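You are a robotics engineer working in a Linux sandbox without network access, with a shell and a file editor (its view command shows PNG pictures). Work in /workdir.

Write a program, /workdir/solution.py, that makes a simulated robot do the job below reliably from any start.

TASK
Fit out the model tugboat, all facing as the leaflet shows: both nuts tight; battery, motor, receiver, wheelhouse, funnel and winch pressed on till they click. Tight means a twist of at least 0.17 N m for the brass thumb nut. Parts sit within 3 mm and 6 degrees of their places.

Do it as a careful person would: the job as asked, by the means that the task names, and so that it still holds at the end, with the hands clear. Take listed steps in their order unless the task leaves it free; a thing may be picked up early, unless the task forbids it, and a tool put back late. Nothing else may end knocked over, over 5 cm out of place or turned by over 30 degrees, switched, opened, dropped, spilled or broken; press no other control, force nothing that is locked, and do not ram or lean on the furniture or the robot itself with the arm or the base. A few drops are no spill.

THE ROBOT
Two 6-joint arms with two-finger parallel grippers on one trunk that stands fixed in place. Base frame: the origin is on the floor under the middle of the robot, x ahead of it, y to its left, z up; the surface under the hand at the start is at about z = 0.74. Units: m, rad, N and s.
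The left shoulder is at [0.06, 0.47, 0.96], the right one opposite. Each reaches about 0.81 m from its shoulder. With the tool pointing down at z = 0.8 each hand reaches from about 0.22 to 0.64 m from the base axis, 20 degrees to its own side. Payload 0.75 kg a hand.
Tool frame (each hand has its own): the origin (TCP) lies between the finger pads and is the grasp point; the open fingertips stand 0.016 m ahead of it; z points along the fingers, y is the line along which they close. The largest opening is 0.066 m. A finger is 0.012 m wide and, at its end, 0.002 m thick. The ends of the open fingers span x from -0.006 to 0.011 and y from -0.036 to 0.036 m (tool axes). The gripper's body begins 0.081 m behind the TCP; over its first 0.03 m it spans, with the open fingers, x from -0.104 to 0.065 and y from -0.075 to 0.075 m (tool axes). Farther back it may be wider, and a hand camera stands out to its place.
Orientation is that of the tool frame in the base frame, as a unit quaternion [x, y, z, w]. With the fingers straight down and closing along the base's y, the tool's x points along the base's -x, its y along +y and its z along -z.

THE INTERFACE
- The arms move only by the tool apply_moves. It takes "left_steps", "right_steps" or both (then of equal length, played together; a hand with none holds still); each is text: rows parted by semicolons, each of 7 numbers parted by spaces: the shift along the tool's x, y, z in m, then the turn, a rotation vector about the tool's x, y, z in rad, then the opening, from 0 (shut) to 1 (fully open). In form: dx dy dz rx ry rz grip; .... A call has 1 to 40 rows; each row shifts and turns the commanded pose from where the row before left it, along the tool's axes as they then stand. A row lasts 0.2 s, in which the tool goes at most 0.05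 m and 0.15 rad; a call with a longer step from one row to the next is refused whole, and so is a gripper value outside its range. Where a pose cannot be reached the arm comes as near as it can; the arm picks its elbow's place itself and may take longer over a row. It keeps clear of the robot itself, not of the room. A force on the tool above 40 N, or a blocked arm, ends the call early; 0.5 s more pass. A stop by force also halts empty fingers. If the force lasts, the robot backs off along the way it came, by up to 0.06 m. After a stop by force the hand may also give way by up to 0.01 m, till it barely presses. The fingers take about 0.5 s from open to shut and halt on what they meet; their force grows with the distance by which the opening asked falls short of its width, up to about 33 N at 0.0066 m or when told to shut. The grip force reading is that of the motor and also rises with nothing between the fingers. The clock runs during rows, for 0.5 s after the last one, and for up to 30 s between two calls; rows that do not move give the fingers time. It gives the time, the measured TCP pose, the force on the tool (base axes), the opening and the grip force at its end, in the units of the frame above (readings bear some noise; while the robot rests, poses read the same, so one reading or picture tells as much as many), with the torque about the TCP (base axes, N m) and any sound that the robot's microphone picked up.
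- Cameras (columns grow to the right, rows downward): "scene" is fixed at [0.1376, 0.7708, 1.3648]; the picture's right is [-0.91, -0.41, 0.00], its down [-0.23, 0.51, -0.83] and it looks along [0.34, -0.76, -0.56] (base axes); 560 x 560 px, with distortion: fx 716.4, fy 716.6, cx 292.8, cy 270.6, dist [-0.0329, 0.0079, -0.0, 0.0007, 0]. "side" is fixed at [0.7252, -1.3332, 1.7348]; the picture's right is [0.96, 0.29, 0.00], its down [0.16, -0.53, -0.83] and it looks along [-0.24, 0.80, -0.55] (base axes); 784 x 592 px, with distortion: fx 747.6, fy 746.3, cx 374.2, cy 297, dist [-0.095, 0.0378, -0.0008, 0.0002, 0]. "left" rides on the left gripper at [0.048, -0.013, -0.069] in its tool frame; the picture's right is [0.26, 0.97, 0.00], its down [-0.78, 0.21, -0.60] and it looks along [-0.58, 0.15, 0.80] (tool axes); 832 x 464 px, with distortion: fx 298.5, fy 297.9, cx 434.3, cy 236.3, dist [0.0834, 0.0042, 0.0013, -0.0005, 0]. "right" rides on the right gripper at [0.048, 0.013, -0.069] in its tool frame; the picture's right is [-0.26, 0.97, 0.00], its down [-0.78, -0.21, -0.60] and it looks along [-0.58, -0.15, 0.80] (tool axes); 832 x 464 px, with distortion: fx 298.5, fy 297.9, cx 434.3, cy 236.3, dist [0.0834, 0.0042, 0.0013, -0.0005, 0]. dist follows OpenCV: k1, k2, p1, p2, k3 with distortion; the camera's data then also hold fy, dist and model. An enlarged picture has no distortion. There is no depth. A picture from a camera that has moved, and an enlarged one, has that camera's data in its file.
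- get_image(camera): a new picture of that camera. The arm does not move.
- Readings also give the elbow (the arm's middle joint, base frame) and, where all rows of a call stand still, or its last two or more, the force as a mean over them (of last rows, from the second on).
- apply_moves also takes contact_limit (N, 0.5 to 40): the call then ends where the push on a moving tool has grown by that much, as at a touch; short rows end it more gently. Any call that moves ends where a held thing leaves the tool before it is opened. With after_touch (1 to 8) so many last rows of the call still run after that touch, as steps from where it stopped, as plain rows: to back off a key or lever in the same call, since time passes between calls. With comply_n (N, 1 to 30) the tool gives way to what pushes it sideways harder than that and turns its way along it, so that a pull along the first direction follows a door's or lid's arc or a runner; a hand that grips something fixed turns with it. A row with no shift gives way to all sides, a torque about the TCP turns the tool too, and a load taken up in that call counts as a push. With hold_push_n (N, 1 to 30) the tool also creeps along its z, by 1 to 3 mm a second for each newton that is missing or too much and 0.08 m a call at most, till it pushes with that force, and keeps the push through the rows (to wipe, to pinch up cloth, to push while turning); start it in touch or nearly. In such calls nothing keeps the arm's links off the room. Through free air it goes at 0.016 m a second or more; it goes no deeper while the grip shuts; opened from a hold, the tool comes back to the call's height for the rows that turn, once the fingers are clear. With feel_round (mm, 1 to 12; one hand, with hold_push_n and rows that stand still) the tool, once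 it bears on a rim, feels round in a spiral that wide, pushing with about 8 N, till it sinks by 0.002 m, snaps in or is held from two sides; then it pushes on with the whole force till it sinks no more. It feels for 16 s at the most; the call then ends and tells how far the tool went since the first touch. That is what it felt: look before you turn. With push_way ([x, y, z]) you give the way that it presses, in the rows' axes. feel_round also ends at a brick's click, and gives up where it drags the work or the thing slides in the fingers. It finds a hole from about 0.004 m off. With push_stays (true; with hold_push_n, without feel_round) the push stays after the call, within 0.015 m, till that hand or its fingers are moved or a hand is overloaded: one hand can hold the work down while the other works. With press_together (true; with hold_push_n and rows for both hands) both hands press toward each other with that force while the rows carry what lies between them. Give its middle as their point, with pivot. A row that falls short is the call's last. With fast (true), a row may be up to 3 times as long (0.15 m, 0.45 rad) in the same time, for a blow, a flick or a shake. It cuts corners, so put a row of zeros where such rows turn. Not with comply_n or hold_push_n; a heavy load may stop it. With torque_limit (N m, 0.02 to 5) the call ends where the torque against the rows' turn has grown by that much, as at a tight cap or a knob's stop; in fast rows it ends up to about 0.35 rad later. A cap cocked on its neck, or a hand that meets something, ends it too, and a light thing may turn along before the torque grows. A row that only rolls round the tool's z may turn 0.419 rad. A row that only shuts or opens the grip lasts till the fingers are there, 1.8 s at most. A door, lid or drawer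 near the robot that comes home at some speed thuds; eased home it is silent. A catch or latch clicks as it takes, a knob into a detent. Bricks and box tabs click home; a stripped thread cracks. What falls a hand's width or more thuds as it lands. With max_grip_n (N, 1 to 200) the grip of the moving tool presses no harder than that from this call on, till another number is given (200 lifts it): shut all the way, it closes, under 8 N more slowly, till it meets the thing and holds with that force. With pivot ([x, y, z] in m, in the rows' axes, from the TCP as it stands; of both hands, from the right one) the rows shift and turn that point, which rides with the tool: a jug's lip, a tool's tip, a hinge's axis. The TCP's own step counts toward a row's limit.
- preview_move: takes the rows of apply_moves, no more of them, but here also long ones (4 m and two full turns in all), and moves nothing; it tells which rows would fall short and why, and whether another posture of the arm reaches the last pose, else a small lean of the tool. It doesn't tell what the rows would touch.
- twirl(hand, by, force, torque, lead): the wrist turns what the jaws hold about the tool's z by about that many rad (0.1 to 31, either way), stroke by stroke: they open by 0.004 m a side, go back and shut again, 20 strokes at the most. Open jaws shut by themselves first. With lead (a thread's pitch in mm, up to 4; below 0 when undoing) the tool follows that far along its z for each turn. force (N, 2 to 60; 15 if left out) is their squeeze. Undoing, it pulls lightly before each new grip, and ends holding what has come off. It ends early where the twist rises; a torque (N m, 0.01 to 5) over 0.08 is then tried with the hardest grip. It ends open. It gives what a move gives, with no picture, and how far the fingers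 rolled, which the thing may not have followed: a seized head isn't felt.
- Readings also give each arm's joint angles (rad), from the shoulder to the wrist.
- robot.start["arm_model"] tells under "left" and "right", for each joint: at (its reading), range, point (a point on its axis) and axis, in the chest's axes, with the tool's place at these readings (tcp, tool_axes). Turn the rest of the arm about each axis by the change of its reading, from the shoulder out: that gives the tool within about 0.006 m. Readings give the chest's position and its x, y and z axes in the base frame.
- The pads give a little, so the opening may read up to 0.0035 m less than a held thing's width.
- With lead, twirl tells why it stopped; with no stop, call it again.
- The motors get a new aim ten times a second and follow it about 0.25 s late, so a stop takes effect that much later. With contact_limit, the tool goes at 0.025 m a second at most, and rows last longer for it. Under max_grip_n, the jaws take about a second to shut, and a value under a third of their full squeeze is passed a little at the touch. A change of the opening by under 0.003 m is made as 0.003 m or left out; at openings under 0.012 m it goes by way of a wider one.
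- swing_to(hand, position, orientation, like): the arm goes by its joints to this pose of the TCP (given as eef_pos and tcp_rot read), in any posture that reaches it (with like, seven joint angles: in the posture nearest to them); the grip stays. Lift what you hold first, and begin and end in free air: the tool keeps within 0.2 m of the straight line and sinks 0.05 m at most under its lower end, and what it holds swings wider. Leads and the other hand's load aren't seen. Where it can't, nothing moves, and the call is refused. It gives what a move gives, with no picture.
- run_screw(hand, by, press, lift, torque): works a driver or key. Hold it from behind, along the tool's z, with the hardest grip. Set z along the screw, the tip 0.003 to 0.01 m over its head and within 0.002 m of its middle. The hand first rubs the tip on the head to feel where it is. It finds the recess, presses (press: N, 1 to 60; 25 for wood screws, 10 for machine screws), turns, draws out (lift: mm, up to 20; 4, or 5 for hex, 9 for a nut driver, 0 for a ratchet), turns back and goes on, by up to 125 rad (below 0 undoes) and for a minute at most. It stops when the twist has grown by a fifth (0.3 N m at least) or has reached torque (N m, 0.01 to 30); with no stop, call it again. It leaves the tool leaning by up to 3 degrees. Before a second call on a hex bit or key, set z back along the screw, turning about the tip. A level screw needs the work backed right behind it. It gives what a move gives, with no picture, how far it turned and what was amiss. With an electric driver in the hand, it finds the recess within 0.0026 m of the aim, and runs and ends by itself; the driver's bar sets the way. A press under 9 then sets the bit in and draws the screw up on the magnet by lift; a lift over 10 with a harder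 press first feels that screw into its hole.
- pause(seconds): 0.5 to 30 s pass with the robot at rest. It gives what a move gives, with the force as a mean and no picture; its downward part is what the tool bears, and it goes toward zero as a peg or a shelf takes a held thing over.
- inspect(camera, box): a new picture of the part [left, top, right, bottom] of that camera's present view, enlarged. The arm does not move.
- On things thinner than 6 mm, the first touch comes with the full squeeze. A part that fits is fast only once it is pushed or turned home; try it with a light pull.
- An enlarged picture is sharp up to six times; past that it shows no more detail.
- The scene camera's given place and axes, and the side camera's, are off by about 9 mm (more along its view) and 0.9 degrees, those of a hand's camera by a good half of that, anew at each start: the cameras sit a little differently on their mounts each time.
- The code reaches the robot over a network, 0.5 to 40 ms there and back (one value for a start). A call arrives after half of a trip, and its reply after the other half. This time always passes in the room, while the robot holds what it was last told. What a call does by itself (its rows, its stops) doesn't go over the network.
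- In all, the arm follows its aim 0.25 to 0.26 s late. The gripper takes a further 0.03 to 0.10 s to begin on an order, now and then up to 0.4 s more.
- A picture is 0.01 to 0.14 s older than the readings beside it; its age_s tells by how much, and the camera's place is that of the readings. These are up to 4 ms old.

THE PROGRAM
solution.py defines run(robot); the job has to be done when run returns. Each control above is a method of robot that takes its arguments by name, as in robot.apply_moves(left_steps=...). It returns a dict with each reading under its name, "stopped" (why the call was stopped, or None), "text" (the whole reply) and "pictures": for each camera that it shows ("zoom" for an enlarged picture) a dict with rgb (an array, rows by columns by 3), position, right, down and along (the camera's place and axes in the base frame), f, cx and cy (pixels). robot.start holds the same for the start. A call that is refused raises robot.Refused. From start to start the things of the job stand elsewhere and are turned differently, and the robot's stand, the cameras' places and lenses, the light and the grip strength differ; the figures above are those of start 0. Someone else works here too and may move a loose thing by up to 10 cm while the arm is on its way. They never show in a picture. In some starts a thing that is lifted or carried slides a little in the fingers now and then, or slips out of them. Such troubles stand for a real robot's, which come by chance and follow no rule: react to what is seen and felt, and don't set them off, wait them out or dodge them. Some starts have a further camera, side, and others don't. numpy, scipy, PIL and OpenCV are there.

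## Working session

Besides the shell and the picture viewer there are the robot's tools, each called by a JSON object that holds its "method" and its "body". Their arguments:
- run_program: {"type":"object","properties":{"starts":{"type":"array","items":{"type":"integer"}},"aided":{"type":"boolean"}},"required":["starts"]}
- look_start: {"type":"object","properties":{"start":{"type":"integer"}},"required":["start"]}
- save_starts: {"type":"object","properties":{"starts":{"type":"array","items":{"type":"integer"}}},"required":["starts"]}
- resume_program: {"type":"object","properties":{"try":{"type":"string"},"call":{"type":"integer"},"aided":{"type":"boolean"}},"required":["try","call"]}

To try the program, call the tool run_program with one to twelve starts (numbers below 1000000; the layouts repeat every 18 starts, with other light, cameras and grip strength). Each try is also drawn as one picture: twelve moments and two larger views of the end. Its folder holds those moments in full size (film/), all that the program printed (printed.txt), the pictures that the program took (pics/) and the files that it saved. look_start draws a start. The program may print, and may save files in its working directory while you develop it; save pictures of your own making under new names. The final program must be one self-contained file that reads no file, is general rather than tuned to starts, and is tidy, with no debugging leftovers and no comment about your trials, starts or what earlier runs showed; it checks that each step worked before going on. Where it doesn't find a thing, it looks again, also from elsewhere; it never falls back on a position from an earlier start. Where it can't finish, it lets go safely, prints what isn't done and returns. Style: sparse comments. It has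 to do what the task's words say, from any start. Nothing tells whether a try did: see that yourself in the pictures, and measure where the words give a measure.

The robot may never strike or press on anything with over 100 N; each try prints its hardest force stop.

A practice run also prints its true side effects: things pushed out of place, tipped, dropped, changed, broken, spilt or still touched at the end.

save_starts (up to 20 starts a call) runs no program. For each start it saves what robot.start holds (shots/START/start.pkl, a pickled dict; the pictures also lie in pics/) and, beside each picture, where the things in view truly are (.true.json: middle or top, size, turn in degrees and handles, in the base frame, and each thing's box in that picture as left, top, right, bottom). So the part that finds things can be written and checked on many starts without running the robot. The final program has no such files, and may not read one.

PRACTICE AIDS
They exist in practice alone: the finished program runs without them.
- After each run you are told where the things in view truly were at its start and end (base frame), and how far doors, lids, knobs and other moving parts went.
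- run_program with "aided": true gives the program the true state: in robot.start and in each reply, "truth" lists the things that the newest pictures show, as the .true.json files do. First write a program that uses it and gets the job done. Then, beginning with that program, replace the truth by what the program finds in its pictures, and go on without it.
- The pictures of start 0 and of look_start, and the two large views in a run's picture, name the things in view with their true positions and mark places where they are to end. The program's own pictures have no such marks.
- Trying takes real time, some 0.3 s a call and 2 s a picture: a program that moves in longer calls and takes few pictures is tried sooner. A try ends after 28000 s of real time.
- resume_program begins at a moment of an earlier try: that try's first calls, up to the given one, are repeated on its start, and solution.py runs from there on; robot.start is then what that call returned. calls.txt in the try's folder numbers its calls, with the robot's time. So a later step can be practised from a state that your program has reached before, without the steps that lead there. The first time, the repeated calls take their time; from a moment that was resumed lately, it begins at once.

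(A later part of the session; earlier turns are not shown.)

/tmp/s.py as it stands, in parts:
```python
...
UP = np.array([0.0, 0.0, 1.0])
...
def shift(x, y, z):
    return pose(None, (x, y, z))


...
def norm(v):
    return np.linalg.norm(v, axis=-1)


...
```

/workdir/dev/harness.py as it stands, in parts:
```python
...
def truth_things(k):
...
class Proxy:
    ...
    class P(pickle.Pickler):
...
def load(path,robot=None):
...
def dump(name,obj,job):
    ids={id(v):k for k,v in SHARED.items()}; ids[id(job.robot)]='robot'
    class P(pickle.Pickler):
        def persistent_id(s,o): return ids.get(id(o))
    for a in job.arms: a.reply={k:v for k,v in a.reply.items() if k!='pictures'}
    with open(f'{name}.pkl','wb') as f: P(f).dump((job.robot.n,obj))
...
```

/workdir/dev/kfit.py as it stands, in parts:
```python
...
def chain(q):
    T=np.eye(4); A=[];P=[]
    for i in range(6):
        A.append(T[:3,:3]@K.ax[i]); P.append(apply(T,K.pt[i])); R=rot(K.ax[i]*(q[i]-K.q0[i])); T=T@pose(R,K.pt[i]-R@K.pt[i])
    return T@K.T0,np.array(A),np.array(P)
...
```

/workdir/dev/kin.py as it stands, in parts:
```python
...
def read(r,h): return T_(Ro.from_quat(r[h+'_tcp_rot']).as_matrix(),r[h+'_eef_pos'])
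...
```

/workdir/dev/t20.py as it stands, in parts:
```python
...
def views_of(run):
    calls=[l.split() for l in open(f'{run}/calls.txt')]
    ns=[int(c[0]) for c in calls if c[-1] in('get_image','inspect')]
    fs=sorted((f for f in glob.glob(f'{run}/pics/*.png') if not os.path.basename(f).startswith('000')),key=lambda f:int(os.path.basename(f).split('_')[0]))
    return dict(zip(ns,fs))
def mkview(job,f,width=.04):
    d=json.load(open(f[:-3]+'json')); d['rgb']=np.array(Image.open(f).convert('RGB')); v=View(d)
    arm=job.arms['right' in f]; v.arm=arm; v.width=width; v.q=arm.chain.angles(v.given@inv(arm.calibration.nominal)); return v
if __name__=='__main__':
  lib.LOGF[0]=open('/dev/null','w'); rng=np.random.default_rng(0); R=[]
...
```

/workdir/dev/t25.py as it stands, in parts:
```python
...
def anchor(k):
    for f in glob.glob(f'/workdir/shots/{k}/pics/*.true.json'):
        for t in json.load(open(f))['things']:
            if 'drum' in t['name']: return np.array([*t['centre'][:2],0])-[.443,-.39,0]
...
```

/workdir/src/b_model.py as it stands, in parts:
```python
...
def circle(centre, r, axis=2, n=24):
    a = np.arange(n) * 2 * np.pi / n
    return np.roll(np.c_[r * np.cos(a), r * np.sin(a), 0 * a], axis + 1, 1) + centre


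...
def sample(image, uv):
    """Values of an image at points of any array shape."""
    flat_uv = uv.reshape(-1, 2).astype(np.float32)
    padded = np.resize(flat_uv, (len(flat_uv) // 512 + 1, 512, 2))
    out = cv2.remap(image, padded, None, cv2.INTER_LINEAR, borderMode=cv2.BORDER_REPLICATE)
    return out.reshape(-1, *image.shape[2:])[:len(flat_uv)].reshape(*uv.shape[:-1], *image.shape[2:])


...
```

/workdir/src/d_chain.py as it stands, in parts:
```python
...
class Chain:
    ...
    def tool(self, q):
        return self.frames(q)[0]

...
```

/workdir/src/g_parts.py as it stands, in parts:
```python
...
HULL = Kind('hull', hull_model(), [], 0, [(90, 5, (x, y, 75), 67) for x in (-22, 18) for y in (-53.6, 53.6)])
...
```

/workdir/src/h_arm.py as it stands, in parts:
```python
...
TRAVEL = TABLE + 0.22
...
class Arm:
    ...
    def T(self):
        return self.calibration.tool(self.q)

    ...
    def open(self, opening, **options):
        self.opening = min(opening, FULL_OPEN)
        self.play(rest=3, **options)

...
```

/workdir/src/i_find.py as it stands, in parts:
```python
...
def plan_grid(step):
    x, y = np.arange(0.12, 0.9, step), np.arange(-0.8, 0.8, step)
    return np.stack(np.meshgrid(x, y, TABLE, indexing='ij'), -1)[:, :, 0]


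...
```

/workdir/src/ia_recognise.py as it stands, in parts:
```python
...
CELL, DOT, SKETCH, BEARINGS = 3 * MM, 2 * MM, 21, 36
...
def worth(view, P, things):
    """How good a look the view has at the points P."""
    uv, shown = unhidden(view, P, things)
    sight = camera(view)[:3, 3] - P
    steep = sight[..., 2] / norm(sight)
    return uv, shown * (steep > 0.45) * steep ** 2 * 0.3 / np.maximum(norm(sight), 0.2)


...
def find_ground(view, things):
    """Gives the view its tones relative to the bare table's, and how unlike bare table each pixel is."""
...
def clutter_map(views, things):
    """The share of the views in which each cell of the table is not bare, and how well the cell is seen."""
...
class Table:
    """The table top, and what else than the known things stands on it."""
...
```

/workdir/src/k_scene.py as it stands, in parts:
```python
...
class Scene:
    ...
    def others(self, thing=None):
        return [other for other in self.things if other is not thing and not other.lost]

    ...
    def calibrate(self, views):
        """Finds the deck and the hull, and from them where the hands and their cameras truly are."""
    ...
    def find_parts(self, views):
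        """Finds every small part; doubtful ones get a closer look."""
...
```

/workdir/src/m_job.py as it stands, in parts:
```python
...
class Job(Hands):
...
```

```bash
cd /workdir; cat src/g_parts.py src/e_calib.py; sed -n 225,332p src/b_model.py
```

```text
# ---------------------------------------------------------------- the parts (mm, z from the foot)

def socket(length, width):
    return box(-length, length, -width, width, -0.02, 1)


def wheelhouse_solids():
    solids = paint(WHITE, box(-19, 19, -19, 19, 0, 32.3), block(-21.6, 21.6, 21.6, 32.3, 35, 1.5))
    solids += paint(FRAME, socket(9.8, 6.7))
    solids += paint(BRASS, roller(39.2, 4.3, -15.7, -6.1, 0.6, 0, 12))
    solids += paint(DOOR, box(18, 19.3, -6.1, 6.1, 1.7, 26.3))
    for c in (-11.5, 0, 11.5):
        solids += paint(DARK, box(-19.3, -18, c - 4.5, c + 4.5, 19.3, 28.6),
                        *(box(c - 4.5, c + 4.5, s * 18, s * 19.3, 19.3, 28.6) for s in (-1, 1)))
    return solids


class Kind:
    """A sort of part. Seats are places in the hull's axes; depth is how far it sinks into one,
    and perch how much of that is left to press or screw once it is set in.
    A grip is (way of closing in degrees, width, the contact's middle, height of the fingertips).
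    A hold, for a part that has tumbled, is (axis of closing, width, the contact's middle).
    Turns are the angles by which it may be turned and look the same."""

    def __init__(self, name, model, seats, depth, grips, holds=(), turns=(0,), clicks=False, perch=0):
        self.name, self.model, self.clicks = name, model, clicks
        self.depth, self.perch = depth * MM, max(perch, clicks) * MM
        self.seats = [shift(*np.multiply(seat, MM)) for seat in seats]
        self.grips, self.holds = grips, holds
        self.turns = np.array([flat((0, 0, 0), turn * DEG) for turn in turns])
        self.round = len(turns) > 2
        self.height = model.high[:, 2].max()
        self.crown = UP * 200 * (1 - model.entry(UP * 200, np.zeros((1, 3)))[0])
        self.radius = norm(model.points[:, :2]).max()
        self.shell = surface(model.points, 10 * MM)
        self.middle = np.average((model.low + model.high) / 2, 0, (model.high - model.low).prod(1))
        self.size = norm(self.shell - self.middle).max()

    def unlike(self, A, B):
        """Above 1 where two poses of the part are plainly not the same."""
        D = inv(A) @ B @ self.turns
        turn = np.arccos(np.clip((np.trace(D, axis1=1, axis2=2).max() - 2) / 2, -1, 1))
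        return max(norm(apply(A, self.middle) - apply(B, self.middle)) / (9 * MM), turn / (20 * DEG))

    def rests(self):
        """The poses that the part can topple into, the upright one first."""
        planes, downs = ConvexHull(self.model.points).equations, [-UP]
        for down in (*np.eye(3), *-np.eye(3)[:2], np.array([0.7, 0, -0.7])):
            for _ in range(12):
                down = planes[(planes[:, :3] @ down / -(planes[:, :3] @ self.middle + planes[:, 3])).argmax(), :3]
            if self.round:
                down = np.array([norm(down[:2]), 0, down[2]])
            alike = self.turns[:, :3, :3] @ down @ np.transpose(downs)
            if (alike if len(self.model.solids) > 1 else abs(alike)).max() < 0.97:
                downs.append(down)
        poses = [pose(turn_onto(down, -UP), UP * (self.model.points @ down).max()) for down in downs[1:]]
        return np.array([np.eye(4)] + [shift(*-apply(T, self.middle)[:2], 0) @ T for T in poses])

    def resting(self):
        return [self.model] + [self.model.moved(T) for T in self.rests[1:]]


HULL = Kind('hull', hull_model(), [], 0, [(90, 5, (x, y, 75), 67) for x in (-22, 18) for y in (-53.6, 53.6)])
ANY_WAY, TOP_Z = range(0, 360, 15), RIM_Z + ROOF_Z
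BAR = Kind('ballast bar', Model(paint(LEAD, box(-22, 22, -7, 7, 0, 16, 1))),
           [(-28, 34, FLOOR_Z), (-28, -34, FLOOR_Z)], 4.8, [(0, 44, (0, 0, 11), 8), (90, 14, (0, 0, 10), 5)],
           [(0, 44, (0, 0, 8)), (1, 14, (0, 0, 8)), (2, 16, (0, 0, 8))], (0, 180))
BATTERY = Kind('battery', Model(paint(YELLOW, block(-28, 28, 15, 0, 28.2, 4))
                                + paint(BLACK, block(12.8, 23.2, 15.15, 10.4, 28.35, 4),
                                        *(peg(18, y, 2.2, -0.02, 1, n=12) for y in (-6, 6)))),
               [(-37, 0, FLOOR_Z)], 3.8, [(90, 30, (0, 0, 16), 8), (0, 56, (0, 0, 16), 8)],
               [(0, 56, (0, 0, 14)), (1, 30, (0, 0, 14)), (2, 28, (0, 0, 14))], clicks=True)
MOTOR = Kind('motor', Model(paint(BLACK, box(-17, 17, -13, 13, 0, 11.3), roller(19, 10.3, -21, -17.5, 0.6, 0))
                            + paint(STEEL, roller(19, 12, -18, 18, 3, 0))
                            + paint(RED, roller(19, 4.05, 18, 31, 0.7, 0, 12))),
             [(37, 0, FLOOR_Z)], 5.7, [(90, 26, (0, 0, 9), 4), (0, 50, (5, 0, 19), 9)],
             [(0, 52, (5, 0, 19)), (1, 26, (0, 0, 9)), (1, 24, (0, 0, 19)), (2, 31, (0, 0, 15.5))], clicks=True)
SERVO = Kind('servo', Model(paint(BLUE, box(-11.5, 11.5, -6, 6, 0, 21.7), peg(5.5, 0, 4.8, 21.7, 27, 0.6))
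                            + paint(WHITE, box(3, 8, -10, 10, 27, 29))),
             [(95.1, 20, FLOOR_Z)], 7.7, [(0, 23, (0, 0, 16), 11), (90, 12, (-6, 0, 15), 10)],
             [(0, 23, (0, 0, 12)), (0, 23, (0, 2, 12)), (0, 23, (0, -2, 12)),
              (1, 12, (-3, 0, 12)), (2, 22, (-7, 0, 11)), (2, 29, (5, 0, 14.5))])
RECEIVER = Kind('receiver', Model(paint(RED, block(-11, 11, 16, 0, 15.6, 1.5))
                                  + paint(BLACK, box(-5.9, 5.9, -9.9, 9.9, 15, 16)) + paint(DOOR, socket(3.2, 9.2))),
                [(-91, 0, FLOOR_Z)], 5.7, [(90, 32, (0, 0, 9), 4), (0, 22, (0, 0, 9), 4)],
                [(0, 22, (0, 0, 8)), (1, 32, (0, 0, 8)), (2, 16, (0, 0, 8))], (0, 180), True)
DECK = Kind('deck', deck_model(), [(0, 0, RIM_Z)], STUD_TOP - RIM_Z, [(90, 44, (0, 0, 14), 7)])
NUT = Kind('thumb nut', Model(paint(BRASS, lathe((0, 0, 0), [(7, 0), (12.5, 5.5), (12.5, 16)], n=32))
                              + paint(DARK, drum(3.3, -0.02, 16.02))),
           [(x, 0, RIM_Z + PLATE_Z) for x in (-STUD_X, STUD_X)], STUD_TOP - RIM_Z - PLATE_Z,
           [(90, 25, (0, 0, 10), 5)], [(1, 25, (0, 0, 10)), (2, 16, (0, 0, 8))], ANY_WAY, perch=7)
WHEELHOUSE = Kind('wheelhouse', Model(wheelhouse_solids()), [(-51, 0, TOP_Z)], 8,
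                  [(90, 40, (0, 0, 24), 20), (0, 40, (0, 0, 24), 20)],
                  [(0, 40, (0, 0, 18)), (1, 40, (0, 0, 18)), (2, 35, (6, 0, 17.5))], clicks=True)
FUNNEL = Kind('funnel', Model([(drum(13, a, b), colour) for a, b, colour in
                               ((0, 20, ORANGE), (20, 28, WHITE), (28, 34, ORANGE), (34, 42, BLACK))]
                              + paint(DOOR, drum(4.6, -0.02, 1))),
              [(3, 0, TOP_Z)], 8, [(90, 26, (0, 0, 26), 18)], [(1, 26, (0, 0, 21)), (2, 42, (0, 0, 21))], ANY_WAY, True)
WINCH = Kind('winch', Model(paint(BLACK, box(-10, 10, -14, 14, 0, 9.3),
                                  *(lathe((0, 0, 16.8), [(9, s * 9.5), (9, s * 11.5)], 1) for s in (-1, 1)))
                            + paint(ROPE, lathe((0, 0, 16.8), [(6, -9.5), (6, 9.5)], 1))),
             [(49.3, 0, TOP_Z)], 8, [(90, 28, (0, 0, 7), 3.5), (0, 20, (0, 0, 7), 3.5)],
             [(0, 20, (0, 0, 8)), (1, 28, (0, 0, 8)), (1, 24, (0, 0, 17)), (2, 24, (0, 0, 12))], (0, 180), True)
KINDS = (BAR, BATTERY, MOTOR, SERVO, RECEIVER, DECK, NUT, WHEELHOUSE, FUNNEL, WINCH)
SMALL = [kind for kind in KINDS if kind is not DECK]
ON_SIDE = np.abs(BAR.rests[:, 2, 1]).argmax()



class Calibration:
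    """Joint offsets, wrist play and camera mount of one arm: where its hand truly is."""

    PRIOR = np.r_[0.02, 0.01, 0.01, [0.045] * 3, [0.002] * 3, [5 * MM] * 3, [0.6 * DEG] * 3]

    def __init__(self, chain, mount):
        self.chain, self.nominal = chain, mount
        self.x = np.zeros(15)
        self.cov = np.diag(self.PRIOR ** 2)

    @property
    def mount(self):
        return nudge(self.nominal, self.x[9:])

    def lean(self, q):
        return np.tanh(self.chain.loads(q) / 0.03)

    def error(self, q):
        return self.x[:6] + np.r_[0, 0, 0, self.x[6:9] * self.lean(q)]

    def tool(self, q):
        return self.chain.tool(q + self.error(q))

    def reading_for(self, T):
        q = self.chain.angles(T)
        return q - self.error(q - self.x[:6])

    def slopes(self, q):
        """The camera's motion in its own axes for a change of each parameter."""
        J = adjoint(inv(self.mount)) @ self.chain.slopes(q + self.error(q))
        return np.c_[J, J[:, 3:] * self.lean(q), np.eye(6)]


SHAKE = spread(0.3, 0.3, 0.3, 0.08, 0.08, 0.08)
PLANAR = [0, 1, 5]


class Sighting:
    """A fitted pose, in the camera's axes, of a thing on the table or (place None) of the fingers."""

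    def __init__(self, calibration, q, place, found):
        self.calibration, self.q, self.place, self.T = calibration, q, place, found.T
        A = adjoint(inv(found.T))
        self.weight = np.linalg.solve(np.eye(6) + found.info @ A @ SHAKE @ A.T, found.info)


class Place:
    """Where a thing lay for as long as nothing touched it."""

    def __init__(self, T):
        self.T, self.cov = T, spread(60, 60, 2, 0.3, 0.3, 20)


def adjust(calibrations, sightings):
    """Fits the arms' calibrations and the things' places to all sightings together."""
    places = list(dict.fromkeys(s.place for s in sightings if s.place))
    at = {c: 15 * i + np.arange(15) for i, c in enumerate(calibrations)}
    at.update({p: 15 * len(calibrations) + 3 * i + np.arange(3) for i, p in enumerate(places)})
    n = 15 * len(calibrations) + 3 * len(places)
    for step in range(5):
        A, b = np.eye(n) * 1.0, np.zeros(n)
        for c in calibrations:
            A[at[c], at[c]] = c.PRIOR ** -2
            b[at[c]] = -c.x / c.PRIOR ** 2
        for s in sightings:
            c = s.calibration
            if s.place:
                due = inv(c.tool(s.q) @ c.mount) @ s.place.T
                J = np.c_[-adjoint(inv(due)) @ c.slopes(s.q), np.eye(6)[:, PLANAR]]
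                index = np.r_[at[c], at[s.place]]
            else:
                due = inv(c.mount)
                J, index = -adjoint(c.mount), at[c][9:]
            r = gap(due, s.T)
            s.misfit = r @ s.weight @ r
            W = s.weight / (1 + s.misfit / 16) if step > 1 else s.weight
            A[np.ix_(index, index)] += J.T @ W @ J
            b[index] += J.T @ W @ r
        cov = np.linalg.inv(A)
        d = cov @ b
        for c in calibrations:
            c.x, c.cov = c.x + d[at[c]], cov[np.ix_(at[c], at[c])]
        for p in places:
            p.T = p.T @ flat(np.r_[d[at[p]][:2], 0], d[at[p]][2])
            p.cov = spread(0, 0, 0.5, 0.05, 0.05, 0)
            p.cov[np.ix_(PLANAR, PLANAR)] = cov[np.ix_(at[p], at[p])]

        seam = (norm(self.step) < 1e-3) & (norm(normal[0] - normal[1]) < 0.3) & (index[0] == index[1])
        self.keep(free & ~seam & (index == 0).any(0))

    def keep(self, which):
        self.edge, self.t, self.P = self.edge[which], self.t[which], self.P[which]
        self.along, self.step = self.along[which], self.step[which]

    def place(self, T):
        uv = self.view.project(apply(T, self.P))
        d = self.view.project(apply(T, self.P + self.along * 1e-4)) - uv
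        d /= norm(d)[:, None] + 1e-12
        return uv, d[:, ::-1] * [1, -1]

    def slopes(self, T, uv, normal):
        """Pixels that each point moves across its edge for a shift along the model's axes."""
        steps = self.view.project(apply(T, self.P[:, None] + np.eye(3) * 1e-5)) - uv[:, None]
        return np.einsum('nak,nk->na', steps, normal) / 1e-5

    def measure(self, uv, normal, reach):
        """Offsets and strengths of the edges found across each point."""
        step = max(1.0, reach / 12)
        s = np.arange(-np.ceil(reach / step) - 2, np.ceil(reach / step) + 3) * step
        tangent = normal[:, ::-1] * [1, -1]
        grid = (uv[:, None, None] + s[:, None, None] * normal[:, None, None]
                + np.array([-2.0, 0, 2.0])[:, None] * tangent[:, None, None])
        profile = sample(self.view.blurred(0.8 if step < 1.5 else 1.6), grid).mean(2)
        change = profile[:, 2:] - profile[:, :-2]
        g = norm(change) * self.view.inside(grid[:, 1:-1, 1], 1)
        due = norm(self.step)[:, None]
        agree = np.einsum('nsc,nc->ns', change, self.step) / (norm(change) * due + 1e-9)
        trust = 1 - np.minimum(due / 0.35, 0.95) * np.clip(0.6 - agree, 0, 1)
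        left, mid, right = g[:, :-2], g[:, 1:-1], g[:, 2:]
        peak = (mid > left) & (mid >= right)
        offset = s[2:-2] + step * np.where(peak, (left - right) / (2 * (left + right - 2 * mid) - 1e-9), 0)
        return offset, peak * trust[:, 1:-1] * mid ** 2 / (mid ** 2 + 0.09 ** 2)


def associate(offset, strength, moved, sigma):
    """Residual and weight of each point, from the likeliest of its edges."""
    r = offset - moved[:, None]
    likely = strength / (1 + (r / sigma) ** 2) ** 2
    best = likely.argmax(1)[:, None]
    return np.take_along_axis(r, best, 1)[:, 0], np.take_along_axis(likely, best, 1)[:, 0]


class Fit:
    """Support is the share of the model's edges that the picture bears out; lengthwise counts those across its x."""

    def __init__(self, T, info, support=0.0, count=0, lengthwise=0.0):
        self.T, self.info, self.support, self.count, self.lengthwise = T, info, support, count, lengthwise


def fit(model, views, T, cov, others=(), reaches=(12, 6, 3), prior=None):
    """Settles a model on the edges in views taken from one place."""
    prior = T if prior is None else prior
    stiffness = np.linalg.inv(cov)
    for reach in reaches:
        J, offset, strength = [], [], []
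        for view in views:
            line = Outline(model, view, T, others)
            if len(line.P) < 4:
                continue
            uv, normal = line.place(T)
            g = line.slopes(T, uv, normal)
            J.append(np.c_[g, np.cross(line.P, g)])
            o, s = line.measure(uv, normal, reach)
            offset.append(o)
            strength.append(s)
        if not J:
            return Fit(T, np.zeros((6, 6)))
        J, offset, strength = np.vstack(J), np.vstack(offset), np.vstack(strength)
        d, away = np.zeros(6), gap(prior, T)
        for sigma in np.geomspace(reach * 0.7, max(reach * 0.25, 0.9), 8):
            r, w = associate(offset, strength, J @ d, sigma)
            scale = 1 / (8 * max(sigma, 1.0) ** 2)
            info = scale * (J.T * w) @ J
            d += np.linalg.solve(info + stiffness, scale * (J.T * w) @ r - stiffness @ (away + d))
        T = nudge(T, d)
    borne, across = associate(offset, strength, J @ d, 2.0)[1], (J[:, 0] / norm(J[:, :2])) ** 4 + 1e-6
    return Fit(T, info, borne.mean(), len(J), np.average(borne, weights=across))


def slide(model, view, T, radius, others=(), turns=(0,), scales=(1,), sigma=2.5, keep=3):
    """The best places for a model's outline as the camera swivels and rolls: (score, pose) pairs."""
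    line = Outline(model, view, T, others, pitch=7.0, border=-radius / 2)
    if len(line.P) < 6:
        return []
    line.keep(np.unique(np.linspace(0, len(line.P) - 1, 260).astype(int)))
    middle = apply(T, line.P).mean(0)
    sight = middle / norm(middle)
    step = max(1, int(sigma))
    ticks = np.arange(-(int(radius) // step), int(radius) // step + 1) * step
    pad = int(2 * radius) + 40
    field = cv2.copyMakeBorder(view.field(sigma), pad, pad, pad, pad, cv2.BORDER_CONSTANT)
    found = []
    for turn, scale in itertools.product(turns, scales):
        S = pose(rot(sight * turn), middle * (scale - 1)) @ T
        uv, n = line.place(S)
        doubled = np.c_[n[:, 0] ** 2 - n[:, 1] ** 2, 2 * n[:, 0] * n[:, 1]].astype(np.float32)
        corner = np.clip(np.round(uv).astype(int) + pad + ticks[0], 0, view.size + 2 * pad - 2 * ticks[-1] - 1)
        span = 2 * ticks[-1] + 1
        score = sum(field[v:v + span:step, u:u + span:step] @ w for (u, v), w in zip(corner, doubled)) / len(uv)
        peaks = np.argwhere(score >= cv2.dilate(score, np.ones((5, 5))))
        for i, j in peaks[np.argsort(-score[tuple(peaks.T)])[:keep]]:
            aim = view.rays(view.project(middle) + [ticks[j], ticks[i]])[0]
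            found.append((score[i, j], pose(rot(np.cross(sight, aim / norm(aim)))) @ S))
    return sorted(found, key=lambda f: -f[0])[:keep]
```

```bash
cd /workdir; for r in runs/0[1-4]*; do n=$(grep -c get_image $r/calls.txt); l=$(wc -l < $r/calls.txt); echo -n "$(basename $r):$n "; done; echo; head -50 runs/048_start96/calls.txt | tr '\n' ';'; echo; ls runs/048_start96/pics | head -12; cat runs/048_start96/pics/000_left.json; sed -n 236,275p src/b_model.py >/dev/null; grep -n "class View" -A42 src/b_model.py
```

```text
010_start9:0 011_start11:20 012_start11:24 013_start11:34 014_start11:23 015_start11:38 016_start11:21 017_start11:25 018_start0:20 018_start1:20 018_start2:20 018_start3:20 018_start4:20 018_start5:20 018_start6:20 018_start7:20 018_start8:20 019_start10:20 019_start11:24 019_start12:22 019_start13:24 019_start14:24 019_start15:24 019_start16:22 019_start17:20 019_start2:22 019_start7:22 019_start9:20 020_start0:22 020_start1:22 020_start3:23 021_start1:64 022_start1:31 023_start1:41 024_start0:101 024_start3:98 024_start5:26 024_start9:61 025_start5:28 026_start5:27 027_start9:66 028_start9:71 029_start9:80 030_start9:96 031_start9:104 032_start9:78 033_start9:121 034_start9:106 035_start10:26 035_start16:30 035_start5:49 035_start7:72 036_start16:30 037_start16:27 038_start12:135 038_start14:158 038_start17:124 038_start2:69 039_start12:113 040_start14:104 041_start3:37 041_start4:43 041_start5:40 041_start6:46 041_start7:64 041_start8:53 042_start18:108 042_start19:121 042_start20:140 042_start21:123 042_start22:117 042_start23:179 042_start24:113 042_start25:23 042_start26:21 042_start27:21 042_start28:117 042_start29:20 043_start20:146 043_start25:99 043_start26:124 043_start27:100 043_start29:119 043_start32:116 043_start34:147 043_start35:112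 044_start36:33 044_start37:34 044_start38:35 044_start40:33 044_start41:34 044_start48:34 044_start49:36 044_start51:33 045_start54:103 045_start55:107 045_start56:113 045_start58:111 045_start59:112 045_start66:103 045_start67:107 045_start69:99 046_start75:115 046_start78:116 046_start79:103 046_start80:106 046_start81:104 046_start82:109 046_start83:107 046_start86:109 047_start78:53 048_start106:116 048_start107:109 048_start90:113 048_start91:115 048_start92:108 048_start93:105 048_start94:108 048_start96:103 
1 0.9 s swing_to;2 1.6 s swing_to;3 5.6 s apply_moves;4 8.1 s apply_moves;5 8.1 s get_image;6 11.9 s apply_moves;7 11.9 s get_image;8 15.8 s apply_moves;9 15.8 s get_image;10 19.8 s apply_moves;11 19.8 s get_image;12 24.9 s apply_moves;13 25.0 s get_image;14 29.3 s apply_moves;15 29.3 s get_image;16 34.1 s apply_moves;17 34.1 s get_image;18 38.3 s apply_moves;19 38.3 s get_image;20 41.2 s apply_moves;21 41.2 s get_image;22 44.0 s apply_moves;23 44.0 s get_image;24 46.9 s apply_moves;25 50.7 s apply_moves;26 50.7 s get_image;27 54.5 s apply_moves;28 54.5 s get_image;29 58.4 s apply_moves;30 58.4 s get_image;31 62.4 s apply_moves;32 62.4 s get_image;33 67.6 s apply_moves;34 67.6 s get_image;35 71.9 s apply_moves;36 71.9 s get_image;37 76.7 s apply_moves;38 76.7 s get_image;39 80.9 s apply_moves;40 80.9 s get_image;41 83.8 s apply_moves;42 83.8 s get_image;43 86.6 s apply_moves;44 86.6 s get_image;45 107.8 s apply_moves;46 114.1 s apply_moves;47 114.2 s get_image;48 150.5 s apply_moves;49 154.4 s apply_moves;50 154.4 s get_image;
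000_left.json
000_left.png
000_right.json
000_right.png
000_scene.json
000_scene.png
000_side.json
000_side.png
006_left.json
006_left.png
009_left.json
009_left.png
{"position": [0.2853, 0.2388, 1.0978], "right": [-0.254, 0.9672, 0.0107], "down": [0.7833, 0.1992, 0.5889], "along": [0.5674, 0.158, -0.8082], "f": 298.5, "cx": 434.3, "cy": 236.3, "fy": 297.9, "dist": [0.0834, 0.0042, 0.0013, -0.0005, 0], "model": "radial", "age_s": 0.119}134:class View:
135-    def __init__(self, picture):
136-        self.rgb = np.ascontiguousarray(picture['rgb'])
137-        self.size = np.array(self.rgb.shape[1::-1])
138-        self.focal = np.array([picture['f'], picture.get('fy', picture['f'])])
139-        self.centre = np.array([picture['cx'], picture['cy']]) - 0.5
140-        self.dist = np.array(picture.get('dist', np.zeros(5)), float)
141-        axes = np.array([picture['right'], picture['down'], picture['along']]).T
142-        self.given = pose(Rotation.from_matrix(axes).as_matrix(), picture['position'])
143-
144-    def project(self, X):
145-        z = np.maximum(X[..., 2], 1e-3)
146-        x, y = np.clip(X[..., 0] / z, -3, 3), np.clip(X[..., 1] / z, -3, 3)
147-        k1, k2, p1, p2, k3 = self.dist
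148-        r = x * x + y * y
149-        g = 1 + r * (k1 + r * (k2 + r * k3))
150-        uv = np.stack([x * g + 2 * p1 * x * y + p2 * (r + 2 * x * x),
151-                       y * g + 2 * p2 * x * y + p1 * (r + 2 * y * y)], -1)
152-        return uv * self.focal + self.centre
153-
154-    def rays(self, uv):
155-        uv = (np.asarray(uv, float).reshape(-1, 1, 2) - self.centre) / self.focal
156-        xy = cv2.undistortPoints(uv, np.eye(3), self.dist)[:, 0]
157-        return np.c_[xy, np.ones(len(xy))]
158-
159-    def inside(self, uv, border=3):
160-        return ((uv > border) & (uv < self.size - 1 - border)).all(-1)
161-
162-    @functools.lru_cache(6)
163-    def blurred(self, sigma):
164-        return cv2.GaussianBlur(np.log(self.rgb.astype(np.float32) + 24), (0, 0), sigma)
165-
166-    @functools.lru_cache(4)
167-    def field(self, sigma):
168-        """Edges as vectors of doubled angle, of length near 1 where they are distinct."""
169-        if sigma:
170-            return cv2.GaussianBlur(self.field(0), (0, 0), sigma) * max(1, sigma / 1.6)
171-        gx = cv2.Sobel(self.blurred(1.2), cv2.CV_32F, 1, 0, scale=1 / 8)
172-        gy = cv2.Sobel(self.blurred(1.2), cv2.CV_32F, 0, 1, scale=1 / 8)
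173-        xx, yy, xy = (gx * gx).sum(2), (gy * gy).sum(2), (gx * gy).sum(2)
174-        return np.dstack([xx - yy, 2 * xy]) / (xx + yy + 0.035 ** 2)[..., None]
175-
176-
```

{"method": "save_starts", "body": {"starts": [96,106,90,107,91,92,93,94,75,78,82,79,80,81,83,86,56,58,59,66]}}

```text
shots/96: start.pkl, pics/000_scene.true.json, pics/000_right.true.json, pics/000_left.true.json, pics/000_side.true.json
shots/106: start.pkl, pics/000_scene.true.json, pics/000_right.true.json, pics/000_left.true.json, pics/000_side.true.json
shots/90: start.pkl, pics/000_scene.true.json, pics/000_right.true.json, pics/000_left.true.json, pics/000_side.true.json
shots/107: start.pkl, pics/000_scene.true.json, pics/000_right.true.json, pics/000_left.true.json, pics/000_side.true.json
shots/91: start.pkl, pics/000_scene.true.json, pics/000_right.true.json, pics/000_left.true.json, pics/000_side.true.json
shots/92: start.pkl, pics/000_scene.true.json, pics/000_right.true.json, pics/000_left.true.json, pics/000_side.true.json
shots/93: start.pkl, pics/000_scene.true.json, pics/000_right.true.json, pics/000_left.true.json, pics/000_side.true.json
shots/94: start.pkl, pics/000_scene.true.json, pics/000_right.true.json, pics/000_left.true.json, pics/000_side.true.json
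shots/75: start.pkl, pics/000_scene.true.json, pics/000_right.true.json, pics/000_left.true.json, pics/000_side.true.json
shots/78: start.pkl, pics/000_scene.true.json, pics/000_right.true.json, pics/000_left.true.json, pics/000_side.true.json
shots/82: start.pkl, pics/000_scene.true.json, pics/000_right.true.json, pics/000_left.true.json, pics/000_side.true.json
shots/79: start.pkl, pics/000_scene.true.json, pics/000_right.true.json, pics/000_left.true.json, pics/000_side.true.json
shots/80: start.pkl, pics/000_scene.true.json, pics/000_right.true.json, pics/000_left.true.json, pics/000_side.true.json
shots/81: start.pkl, pics/000_scene.true.json, pics/000_right.true.json, pics/000_left.true.json, pics/000_side.true.json
shots/83: start.pkl, pics/000_scene.true.json, pics/000_right.true.json, pics/000_left.true.json, pics/000_side.true.json
shots/86: start.pkl, pics/000_scene.true.json, pics/000_right.true.json, pics/000_left.true.json, pics/000_side.true.json
shots/56: start.pkl, pics/000_scene.true.json, pics/000_right.true.json, pics/000_left.true.json, pics/000_side.true.json
shots/58: start.pkl, pics/000_scene.true.json, pics/000_right.true.json, pics/000_left.true.json, pics/000_side.true.json
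shots/59: start.pkl, pics/000_scene.true.json, pics/000_right.true.json, pics/000_left.true.json, pics/000_side.true.json
shots/66: start.pkl, pics/000_scene.true.json, pics/000_right.true.json, pics/000_left.true.json, pics/000_side.true.json
```

{"method": "save_starts", "body": {"starts": [67,69,54,55,18,19,20,21,22,23,24,25,26,27,28,29,30,31,32,33]}}

```text
shots/67: start.pkl, pics/000_scene.true.json, pics/000_right.true.json, pics/000_left.true.json, pics/000_side.true.json
shots/69: start.pkl, pics/000_scene.true.json, pics/000_right.true.json, pics/000_left.true.json, pics/000_side.true.json
shots/54: start.pkl, pics/000_scene.true.json, pics/000_right.true.json, pics/000_left.true.json, pics/000_side.true.json
shots/55: start.pkl, pics/000_scene.true.json, pics/000_right.true.json, pics/000_left.true.json, pics/000_side.true.json
shots/18: start.pkl, pics/000_scene.true.json, pics/000_right.true.json, pics/000_left.true.json, pics/000_side.true.json
shots/19: start.pkl, pics/000_scene.true.json, pics/000_right.true.json, pics/000_left.true.json, pics/000_side.true.json
shots/20: start.pkl, pics/000_scene.true.json, pics/000_right.true.json, pics/000_left.true.json, pics/000_side.true.json
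shots/21: start.pkl, pics/000_scene.true.json, pics/000_right.true.json, pics/000_left.true.json, pics/000_side.true.json
shots/22: start.pkl, pics/000_scene.true.json, pics/000_right.true.json, pics/000_left.true.json, pics/000_side.true.json
shots/23: start.pkl, pics/000_scene.true.json, pics/000_right.true.json, pics/000_left.true.json, pics/000_side.true.json
shots/24: start.pkl, pics/000_scene.true.json, pics/000_right.true.json, pics/000_left.true.json, pics/000_side.true.json
shots/25: start.pkl, pics/000_scene.true.json, pics/000_right.true.json, pics/000_left.true.json, pics/000_side.true.json
shots/26: start.pkl, pics/000_scene.true.json, pics/000_right.true.json, pics/000_left.true.json, pics/000_side.true.json
shots/27: start.pkl, pics/000_scene.true.json, pics/000_right.true.json, pics/000_left.true.json, pics/000_side.true.json
shots/28: start.pkl, pics/000_scene.true.json, pics/000_right.true.json, pics/000_left.true.json, pics/000_side.true.json
shots/29: start.pkl, pics/000_scene.true.json, pics/000_right.true.json, pics/000_left.true.json, pics/000_side.true.json
shots/30: start.pkl, pics/000_scene.true.json, pics/000_right.true.json, pics/000_left.true.json, pics/000_side.true.json
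shots/31: start.pkl, pics/000_scene.true.json, pics/000_right.true.json, pics/000_left.true.json, pics/000_side.true.json
shots/32: start.pkl, pics/000_scene.true.json, pics/000_right.true.json, pics/000_left.true.json, pics/000_side.true.json
shots/33: start.pkl, pics/000_scene.true.json, pics/000_right.true.json, pics/000_left.true.json, pics/000_side.true.json
```

{"method": "save_starts", "body": {"starts": [34,35,36,37,38,40,41,48,49,51]}}

```text
shots/34: start.pkl, pics/000_scene.true.json, pics/000_right.true.json, pics/000_left.true.json, pics/000_side.true.json
shots/35: start.pkl, pics/000_scene.true.json, pics/000_right.true.json, pics/000_left.true.json, pics/000_side.true.json
shots/36: start.pkl, pics/000_scene.true.json, pics/000_right.true.json, pics/000_left.true.json, pics/000_side.true.json
shots/37: start.pkl, pics/000_scene.true.json, pics/000_right.true.json, pics/000_left.true.json, pics/000_side.true.json
shots/38: start.pkl, pics/000_scene.true.json, pics/000_right.true.json, pics/000_left.true.json, pics/000_side.true.json
shots/40: start.pkl, pics/000_scene.true.json, pics/000_right.true.json, pics/000_left.true.json, pics/000_side.true.json
shots/41: start.pkl, pics/000_scene.true.json, pics/000_right.true.json, pics/000_left.true.json, pics/000_side.true.json
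shots/48: start.pkl, pics/000_scene.true.json, pics/000_right.true.json, pics/000_left.true.json, pics/000_side.true.json
shots/49: start.pkl, pics/000_scene.true.json, pics/000_right.true.json, pics/000_left.true.json, pics/000_side.true.json
shots/51: start.pkl, pics/000_scene.true.json, pics/000_right.true.json, pics/000_left.true.json, pics/000_side.true.json
```

```bash
cd /workdir; mkdir -p v/rg; cat > dev/rg.py <<'EOF'
from t20 import *
import contextlib
class Dummy:
    class Refused(Exception): pass
    n=0
    def __init__(s,k): s.start=pickle.load(open(f'/workdir/shots/{k}/start.pkl','rb'))
    def swing_to(s,**k): raise s.Refused()
def runs():
    best={}
    for r in sorted(glob.glob('/workdir/runs/0[1-9]*_start*')):
        n,k=os.path.basename(r).split('_start'); 
        if int(n)>=18 and open(r+'/calls.txt').read().count('get_image')>=20 and os.path.exists(f'/workdir/shots/{k}/start.pkl') and int(n) not in (21,22,23,25,26,27,28,29,30,31,32,33,34,36,37,39,40,47): best[int(k)]=r
    return best
RUNS=runs()
def pics(k):
    V=views_of(RUNS[k]); return [V[n] for n in sorted(V)]
def boot(k):
    f=f'/workdir/v/rg/{k}.pkl'; P=pics(k)
    if not os.path.exists(f):
        robot=Dummy(k); job=Job(robot); views=[mkview(job,p,.066) for p in P[:20]]; job.calibrate(views); dump(f[:-4],job,job)
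    job=load(f); job.robot=types.SimpleNamespace(n=0)
    views=[mkview(job,p,.066) for p in P[:20]]
    extra=[mkview(job,p,.066) for p in P[20:28] if 'zoom' not in p]
    extra=list(itertools.takewhile(lambda v:abs(v.arm.chain.tool(v.q)[2,3]-TRAVEL)<.015,extra))
    job.unseen=[]
    def look_at(spot,earlier=(),enlarged=False):
        c=[v for v in extra if not any(v is e for e in earlier) and worth(v,spot[None],job.things[:2])[1][0]>.8]
        if not c: job.unseen.append(spot); c=[copy.copy(max(views,key=lambda v:worth(v,spot[None],job.things[:2])[1][0]))]
        v=c[0]; v.spot=spot; find_ground(v,job.others()); return v
    job.look_at=look_at
    return job,views
import types
def truth(job,k):
    L=truth_things(k); H=[t for t in L if t.kind is HULL]
    if k%18!=k:
        out={}
        for f in glob.glob(f'/workdir/shots/{k}/pics/*.true.json'):
            for t in json.load(open(f))['things']: out[t['name'],tuple(t['centre'])]=t
    off=shift(*(job.hull.T[:3,3]-H[0].T[:3,3]))
    for t in L: t.T=off@t.T
    return L,off
def check(job,k):
    L,off=truth(job,k); bad=[]
    for t in job.things[2:]:
        c=[u for u in L if u.kind is t.kind]
        d=min([norm((u.T-t.T)[:2,3]) for u in c],default=9); 
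        if t.lost: bad.append(f'{t.kind.name} LOST')
        elif d>.012: bad.append(f'{t.kind.name} at {np.round(t.T[:2,3],2)}'+(' (no truth)' if len(c)<len(t.kind.seats) else ' WRONG'))
    return bad,norm(off[:2,3])
if __name__=='__main__':
    ks=[int(a) for a in sys.argv[1:]] if sys.argv[1] not in('a','b') else sorted(RUNS)['ab'.index(sys.argv[1])::2]
    for k in ks:
        out=[]; lib.log=lambda *a:out.append(a); t0=time.time()
        job,views=boot(k); job.find_parts(views); bad,off=check(job,k)
        print(k,f'L{k%18}','%.0fs'%(time.time()-t0),'off %.0f'%(off*1e3),'doubts',sum(o[0]=='doubt' for o in out),'unseen',len(job.unseen),[o[1] for o in out if o[0]=='found'][0][:130],bad or '',flush=True)
EOF
cd dev; python3 -c "
from rg import *
print(len(RUNS),sorted(RUNS))"; python3 rg.py 96 & python3 rg.py 106; wait
```

```text
65 [0, 1, 2, 3, 4, 5, 6, 7, 8, 9, 10, 11, 12, 13, 14, 15, 16, 17, 18, 19, 20, 21, 22, 23, 24, 25, 26, 27, 28, 29, 32, 34, 35, 36, 37, 38, 40, 41, 48, 49, 51, 54, 55, 56, 58, 59, 66, 67, 69, 75, 78, 79, 80, 81, 82, 83, 86, 90, 91, 92, 93, 94, 96, 106, 107]
106 L16 59s off 4 doubts 0 unseen 1 thu73 win69 fun66 bat65 rec61 thu60 ser52 bal50 whe45 bal45 bat35 rec34 bat31 rec30 bat29 win26 ['motor LOST']
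96 L6 74s off 4 doubts 2 unseen 2 thu69 win68 ser66 rec65 fun64 thu60 bal51 bal49 mot45 whe44 bat40 bat38 bat34 bat34 bal31 rec29 bal29 bal28 rec28 rec28 bal26 rec2 ['battery at [ 0.74 -0.5 ] WRONG']
```

```bash
cd /workdir/dev; cat > rv.py <<'EOF'
from rg import *
def ortho(views,things):
    P=plan_grid(CELL)+UP*.004; tot,w=0,1e-4
    for v in views:
        uv,wt=worth(v,P,things); wt=wt**2; tot=tot+wt[...,None]*sample(np.float32(v.rgb),uv); w=w+wt
    return np.uint8(tot/w[...,None])[...,::-1]
def draw(job,views,k,sc=2):
    t=Table(views,job.things[:2]); share,_=clutter_map(views,job.things[:2]); A=ortho(views,job.things[:2]); B=np.uint8(np.dstack([share]*3)*200)
    px=lambda p:tuple(int(v) for v in (((np.asarray(p)[:2]-t.corner)/CELL+.5)*sc)[::-1])
    ij=np.round((t.spots[:,:2]-t.corner)/CELL).astype(int); B[tuple(ij.T)]=(0,200,0)
    out=[]
    for im in (A,B):
        im=cv2.resize(im,None,fx=sc,fy=sc,interpolation=cv2.INTER_LINEAR)
        for g,c in ((job.table.edge>0,(255,0,0)),(job.table.other<0,(0,0,255))):
            cs=cv2.findContours(cv2.resize(np.uint8(g),None,fx=sc,fy=sc,interpolation=0),cv2.RETR_LIST,cv2.CHAIN_APPROX_NONE)[0]; cv2.drawContours(im,cs,-1,c,1)
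        for th in job.things[2:]: cv2.circle(im,px(th.T[:3,3]),12*sc,(0,255,255),1)
        im=np.ascontiguousarray(im[::-1,::-1]); out.append(lab(im,k))
    return out
if __name__=='__main__':
    ims=[]; lib.log=lambda *a:0
    for k in map(int,sys.argv[1:]):
        job,views=boot(k); job.find_parts(views); ims+=draw(job,views,k)
    cv2.imwrite('/workdir/v/a.png',np.vstack(ims))
EOF
(python3 rg.py a > /tmp/base_a.txt 2>&1; python3 rg.py b > /tmp/base_b.txt 2>&1) & 
python3 rv.py 96; cp ../v/a.png ../v/b.png;  python3 rv.py 106
```

```text
(no output)
```

View /workdir/v/b.png

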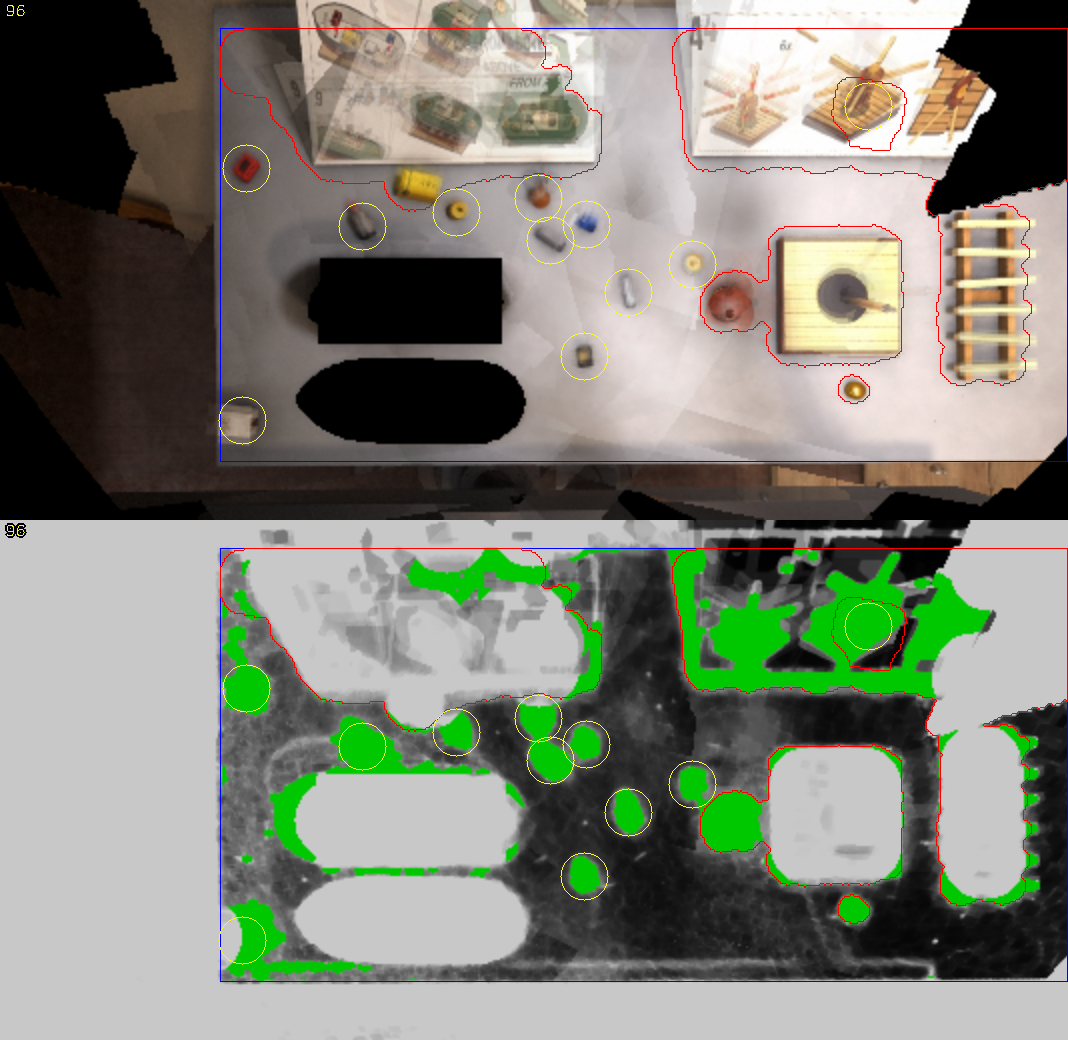

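View /workdir/v/a.png

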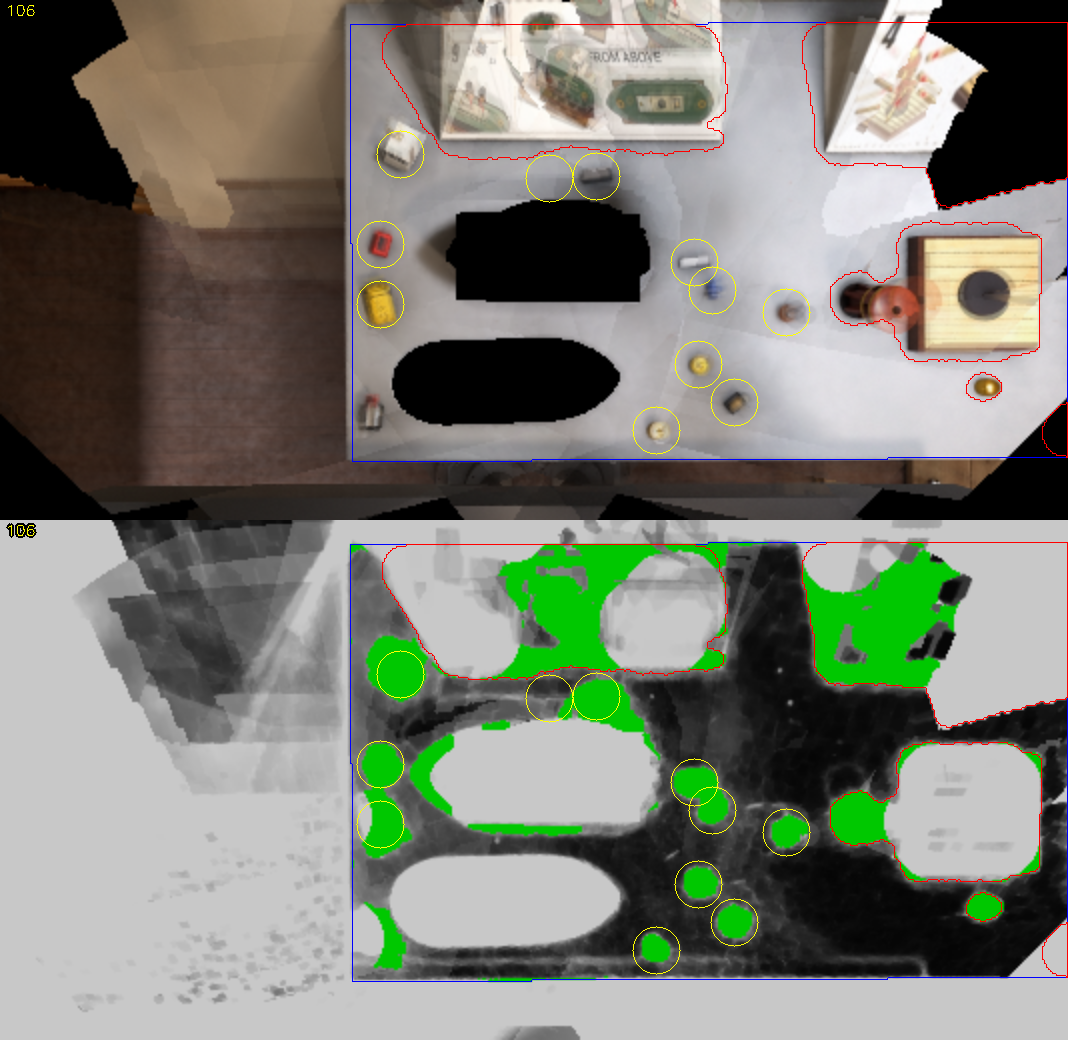

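```bash
cd /workdir/dev; python3 - <<'EOF'
from t20 import *
V=views_of('/workdir/runs/048_start106')
for n,f in V.items():
    if n>150:
        d=json.load(open(f[:-3]+'json')); p=np.array(d['position']); a=np.array(d['along']); print(n,os.path.basename(f),np.round(p,2),np.round(p+a*(0.74-p[2])/a[2],2)[:2]) if 'zoom' in f or n<230 else 0
EOF
cat /tmp/base_a.txt
```

```text
156 182_right.png [ 0.44 -0.02  0.92] [0.36 0.02]
161 188_right.png [ 0.46 -0.23  0.87] [ 0.55 -0.26]
168 195_right.png [ 0.45 -0.24  0.86] [ 0.53 -0.25]
170 197_right.png [0.3  0.01 0.93] [ 0.43 -0.04]
172 200_right.png [0.3  0.02 0.89] [ 0.4  -0.02]
183 211_right.png [0.3  0.02 0.91] [ 0.42 -0.03]
188 217_left.png [0.41 0.26 0.89] [0.46 0.18]
195 224_left.png [0.42 0.26 0.86] [0.46 0.19]
197 227_left.png [0.42 0.02 0.94] [ 0.29 -0.01]
199 229_left.png [0.42 0.02 0.89] [ 0.32 -0.  ]
215 246_right.png [ 0.46 -0.12  1.02] [ 0.7 -0. ]
217 248_right.png [ 0.5  -0.18  1.02] [0.69 0.02]
219 251_right.png [0.36 0.02 1.  ] [ 0.73 -0.07]
222 254_left.png [0.55 0.22 1.01] [ 0.68 -0.16]
224 256_left.png [0.25 0.08 1.07] [0.36 0.14]
226 259_left.png [0.28 0.15 1.05] [0.36 0.03]
228 261_left.png [ 0.25 -0.01  1.07] [0.47 0.05]
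0 L0 71s off 4 doubts 0 unseen 1 rec74 thu74 bat68 win67 fun60 mot56 ser54 thu53 bal51 whe51 bal44 bat35 bat35 fun34 rec31 bat29 bal26 
2 L2 59s off 4 doubts 0 unseen 2 rec73 thu72 thu72 bat69 ser67 win63 fun58 whe55 bal54 mot54 bal46 bat40 bat38 bal32 bal30 bal30 bal27 
```

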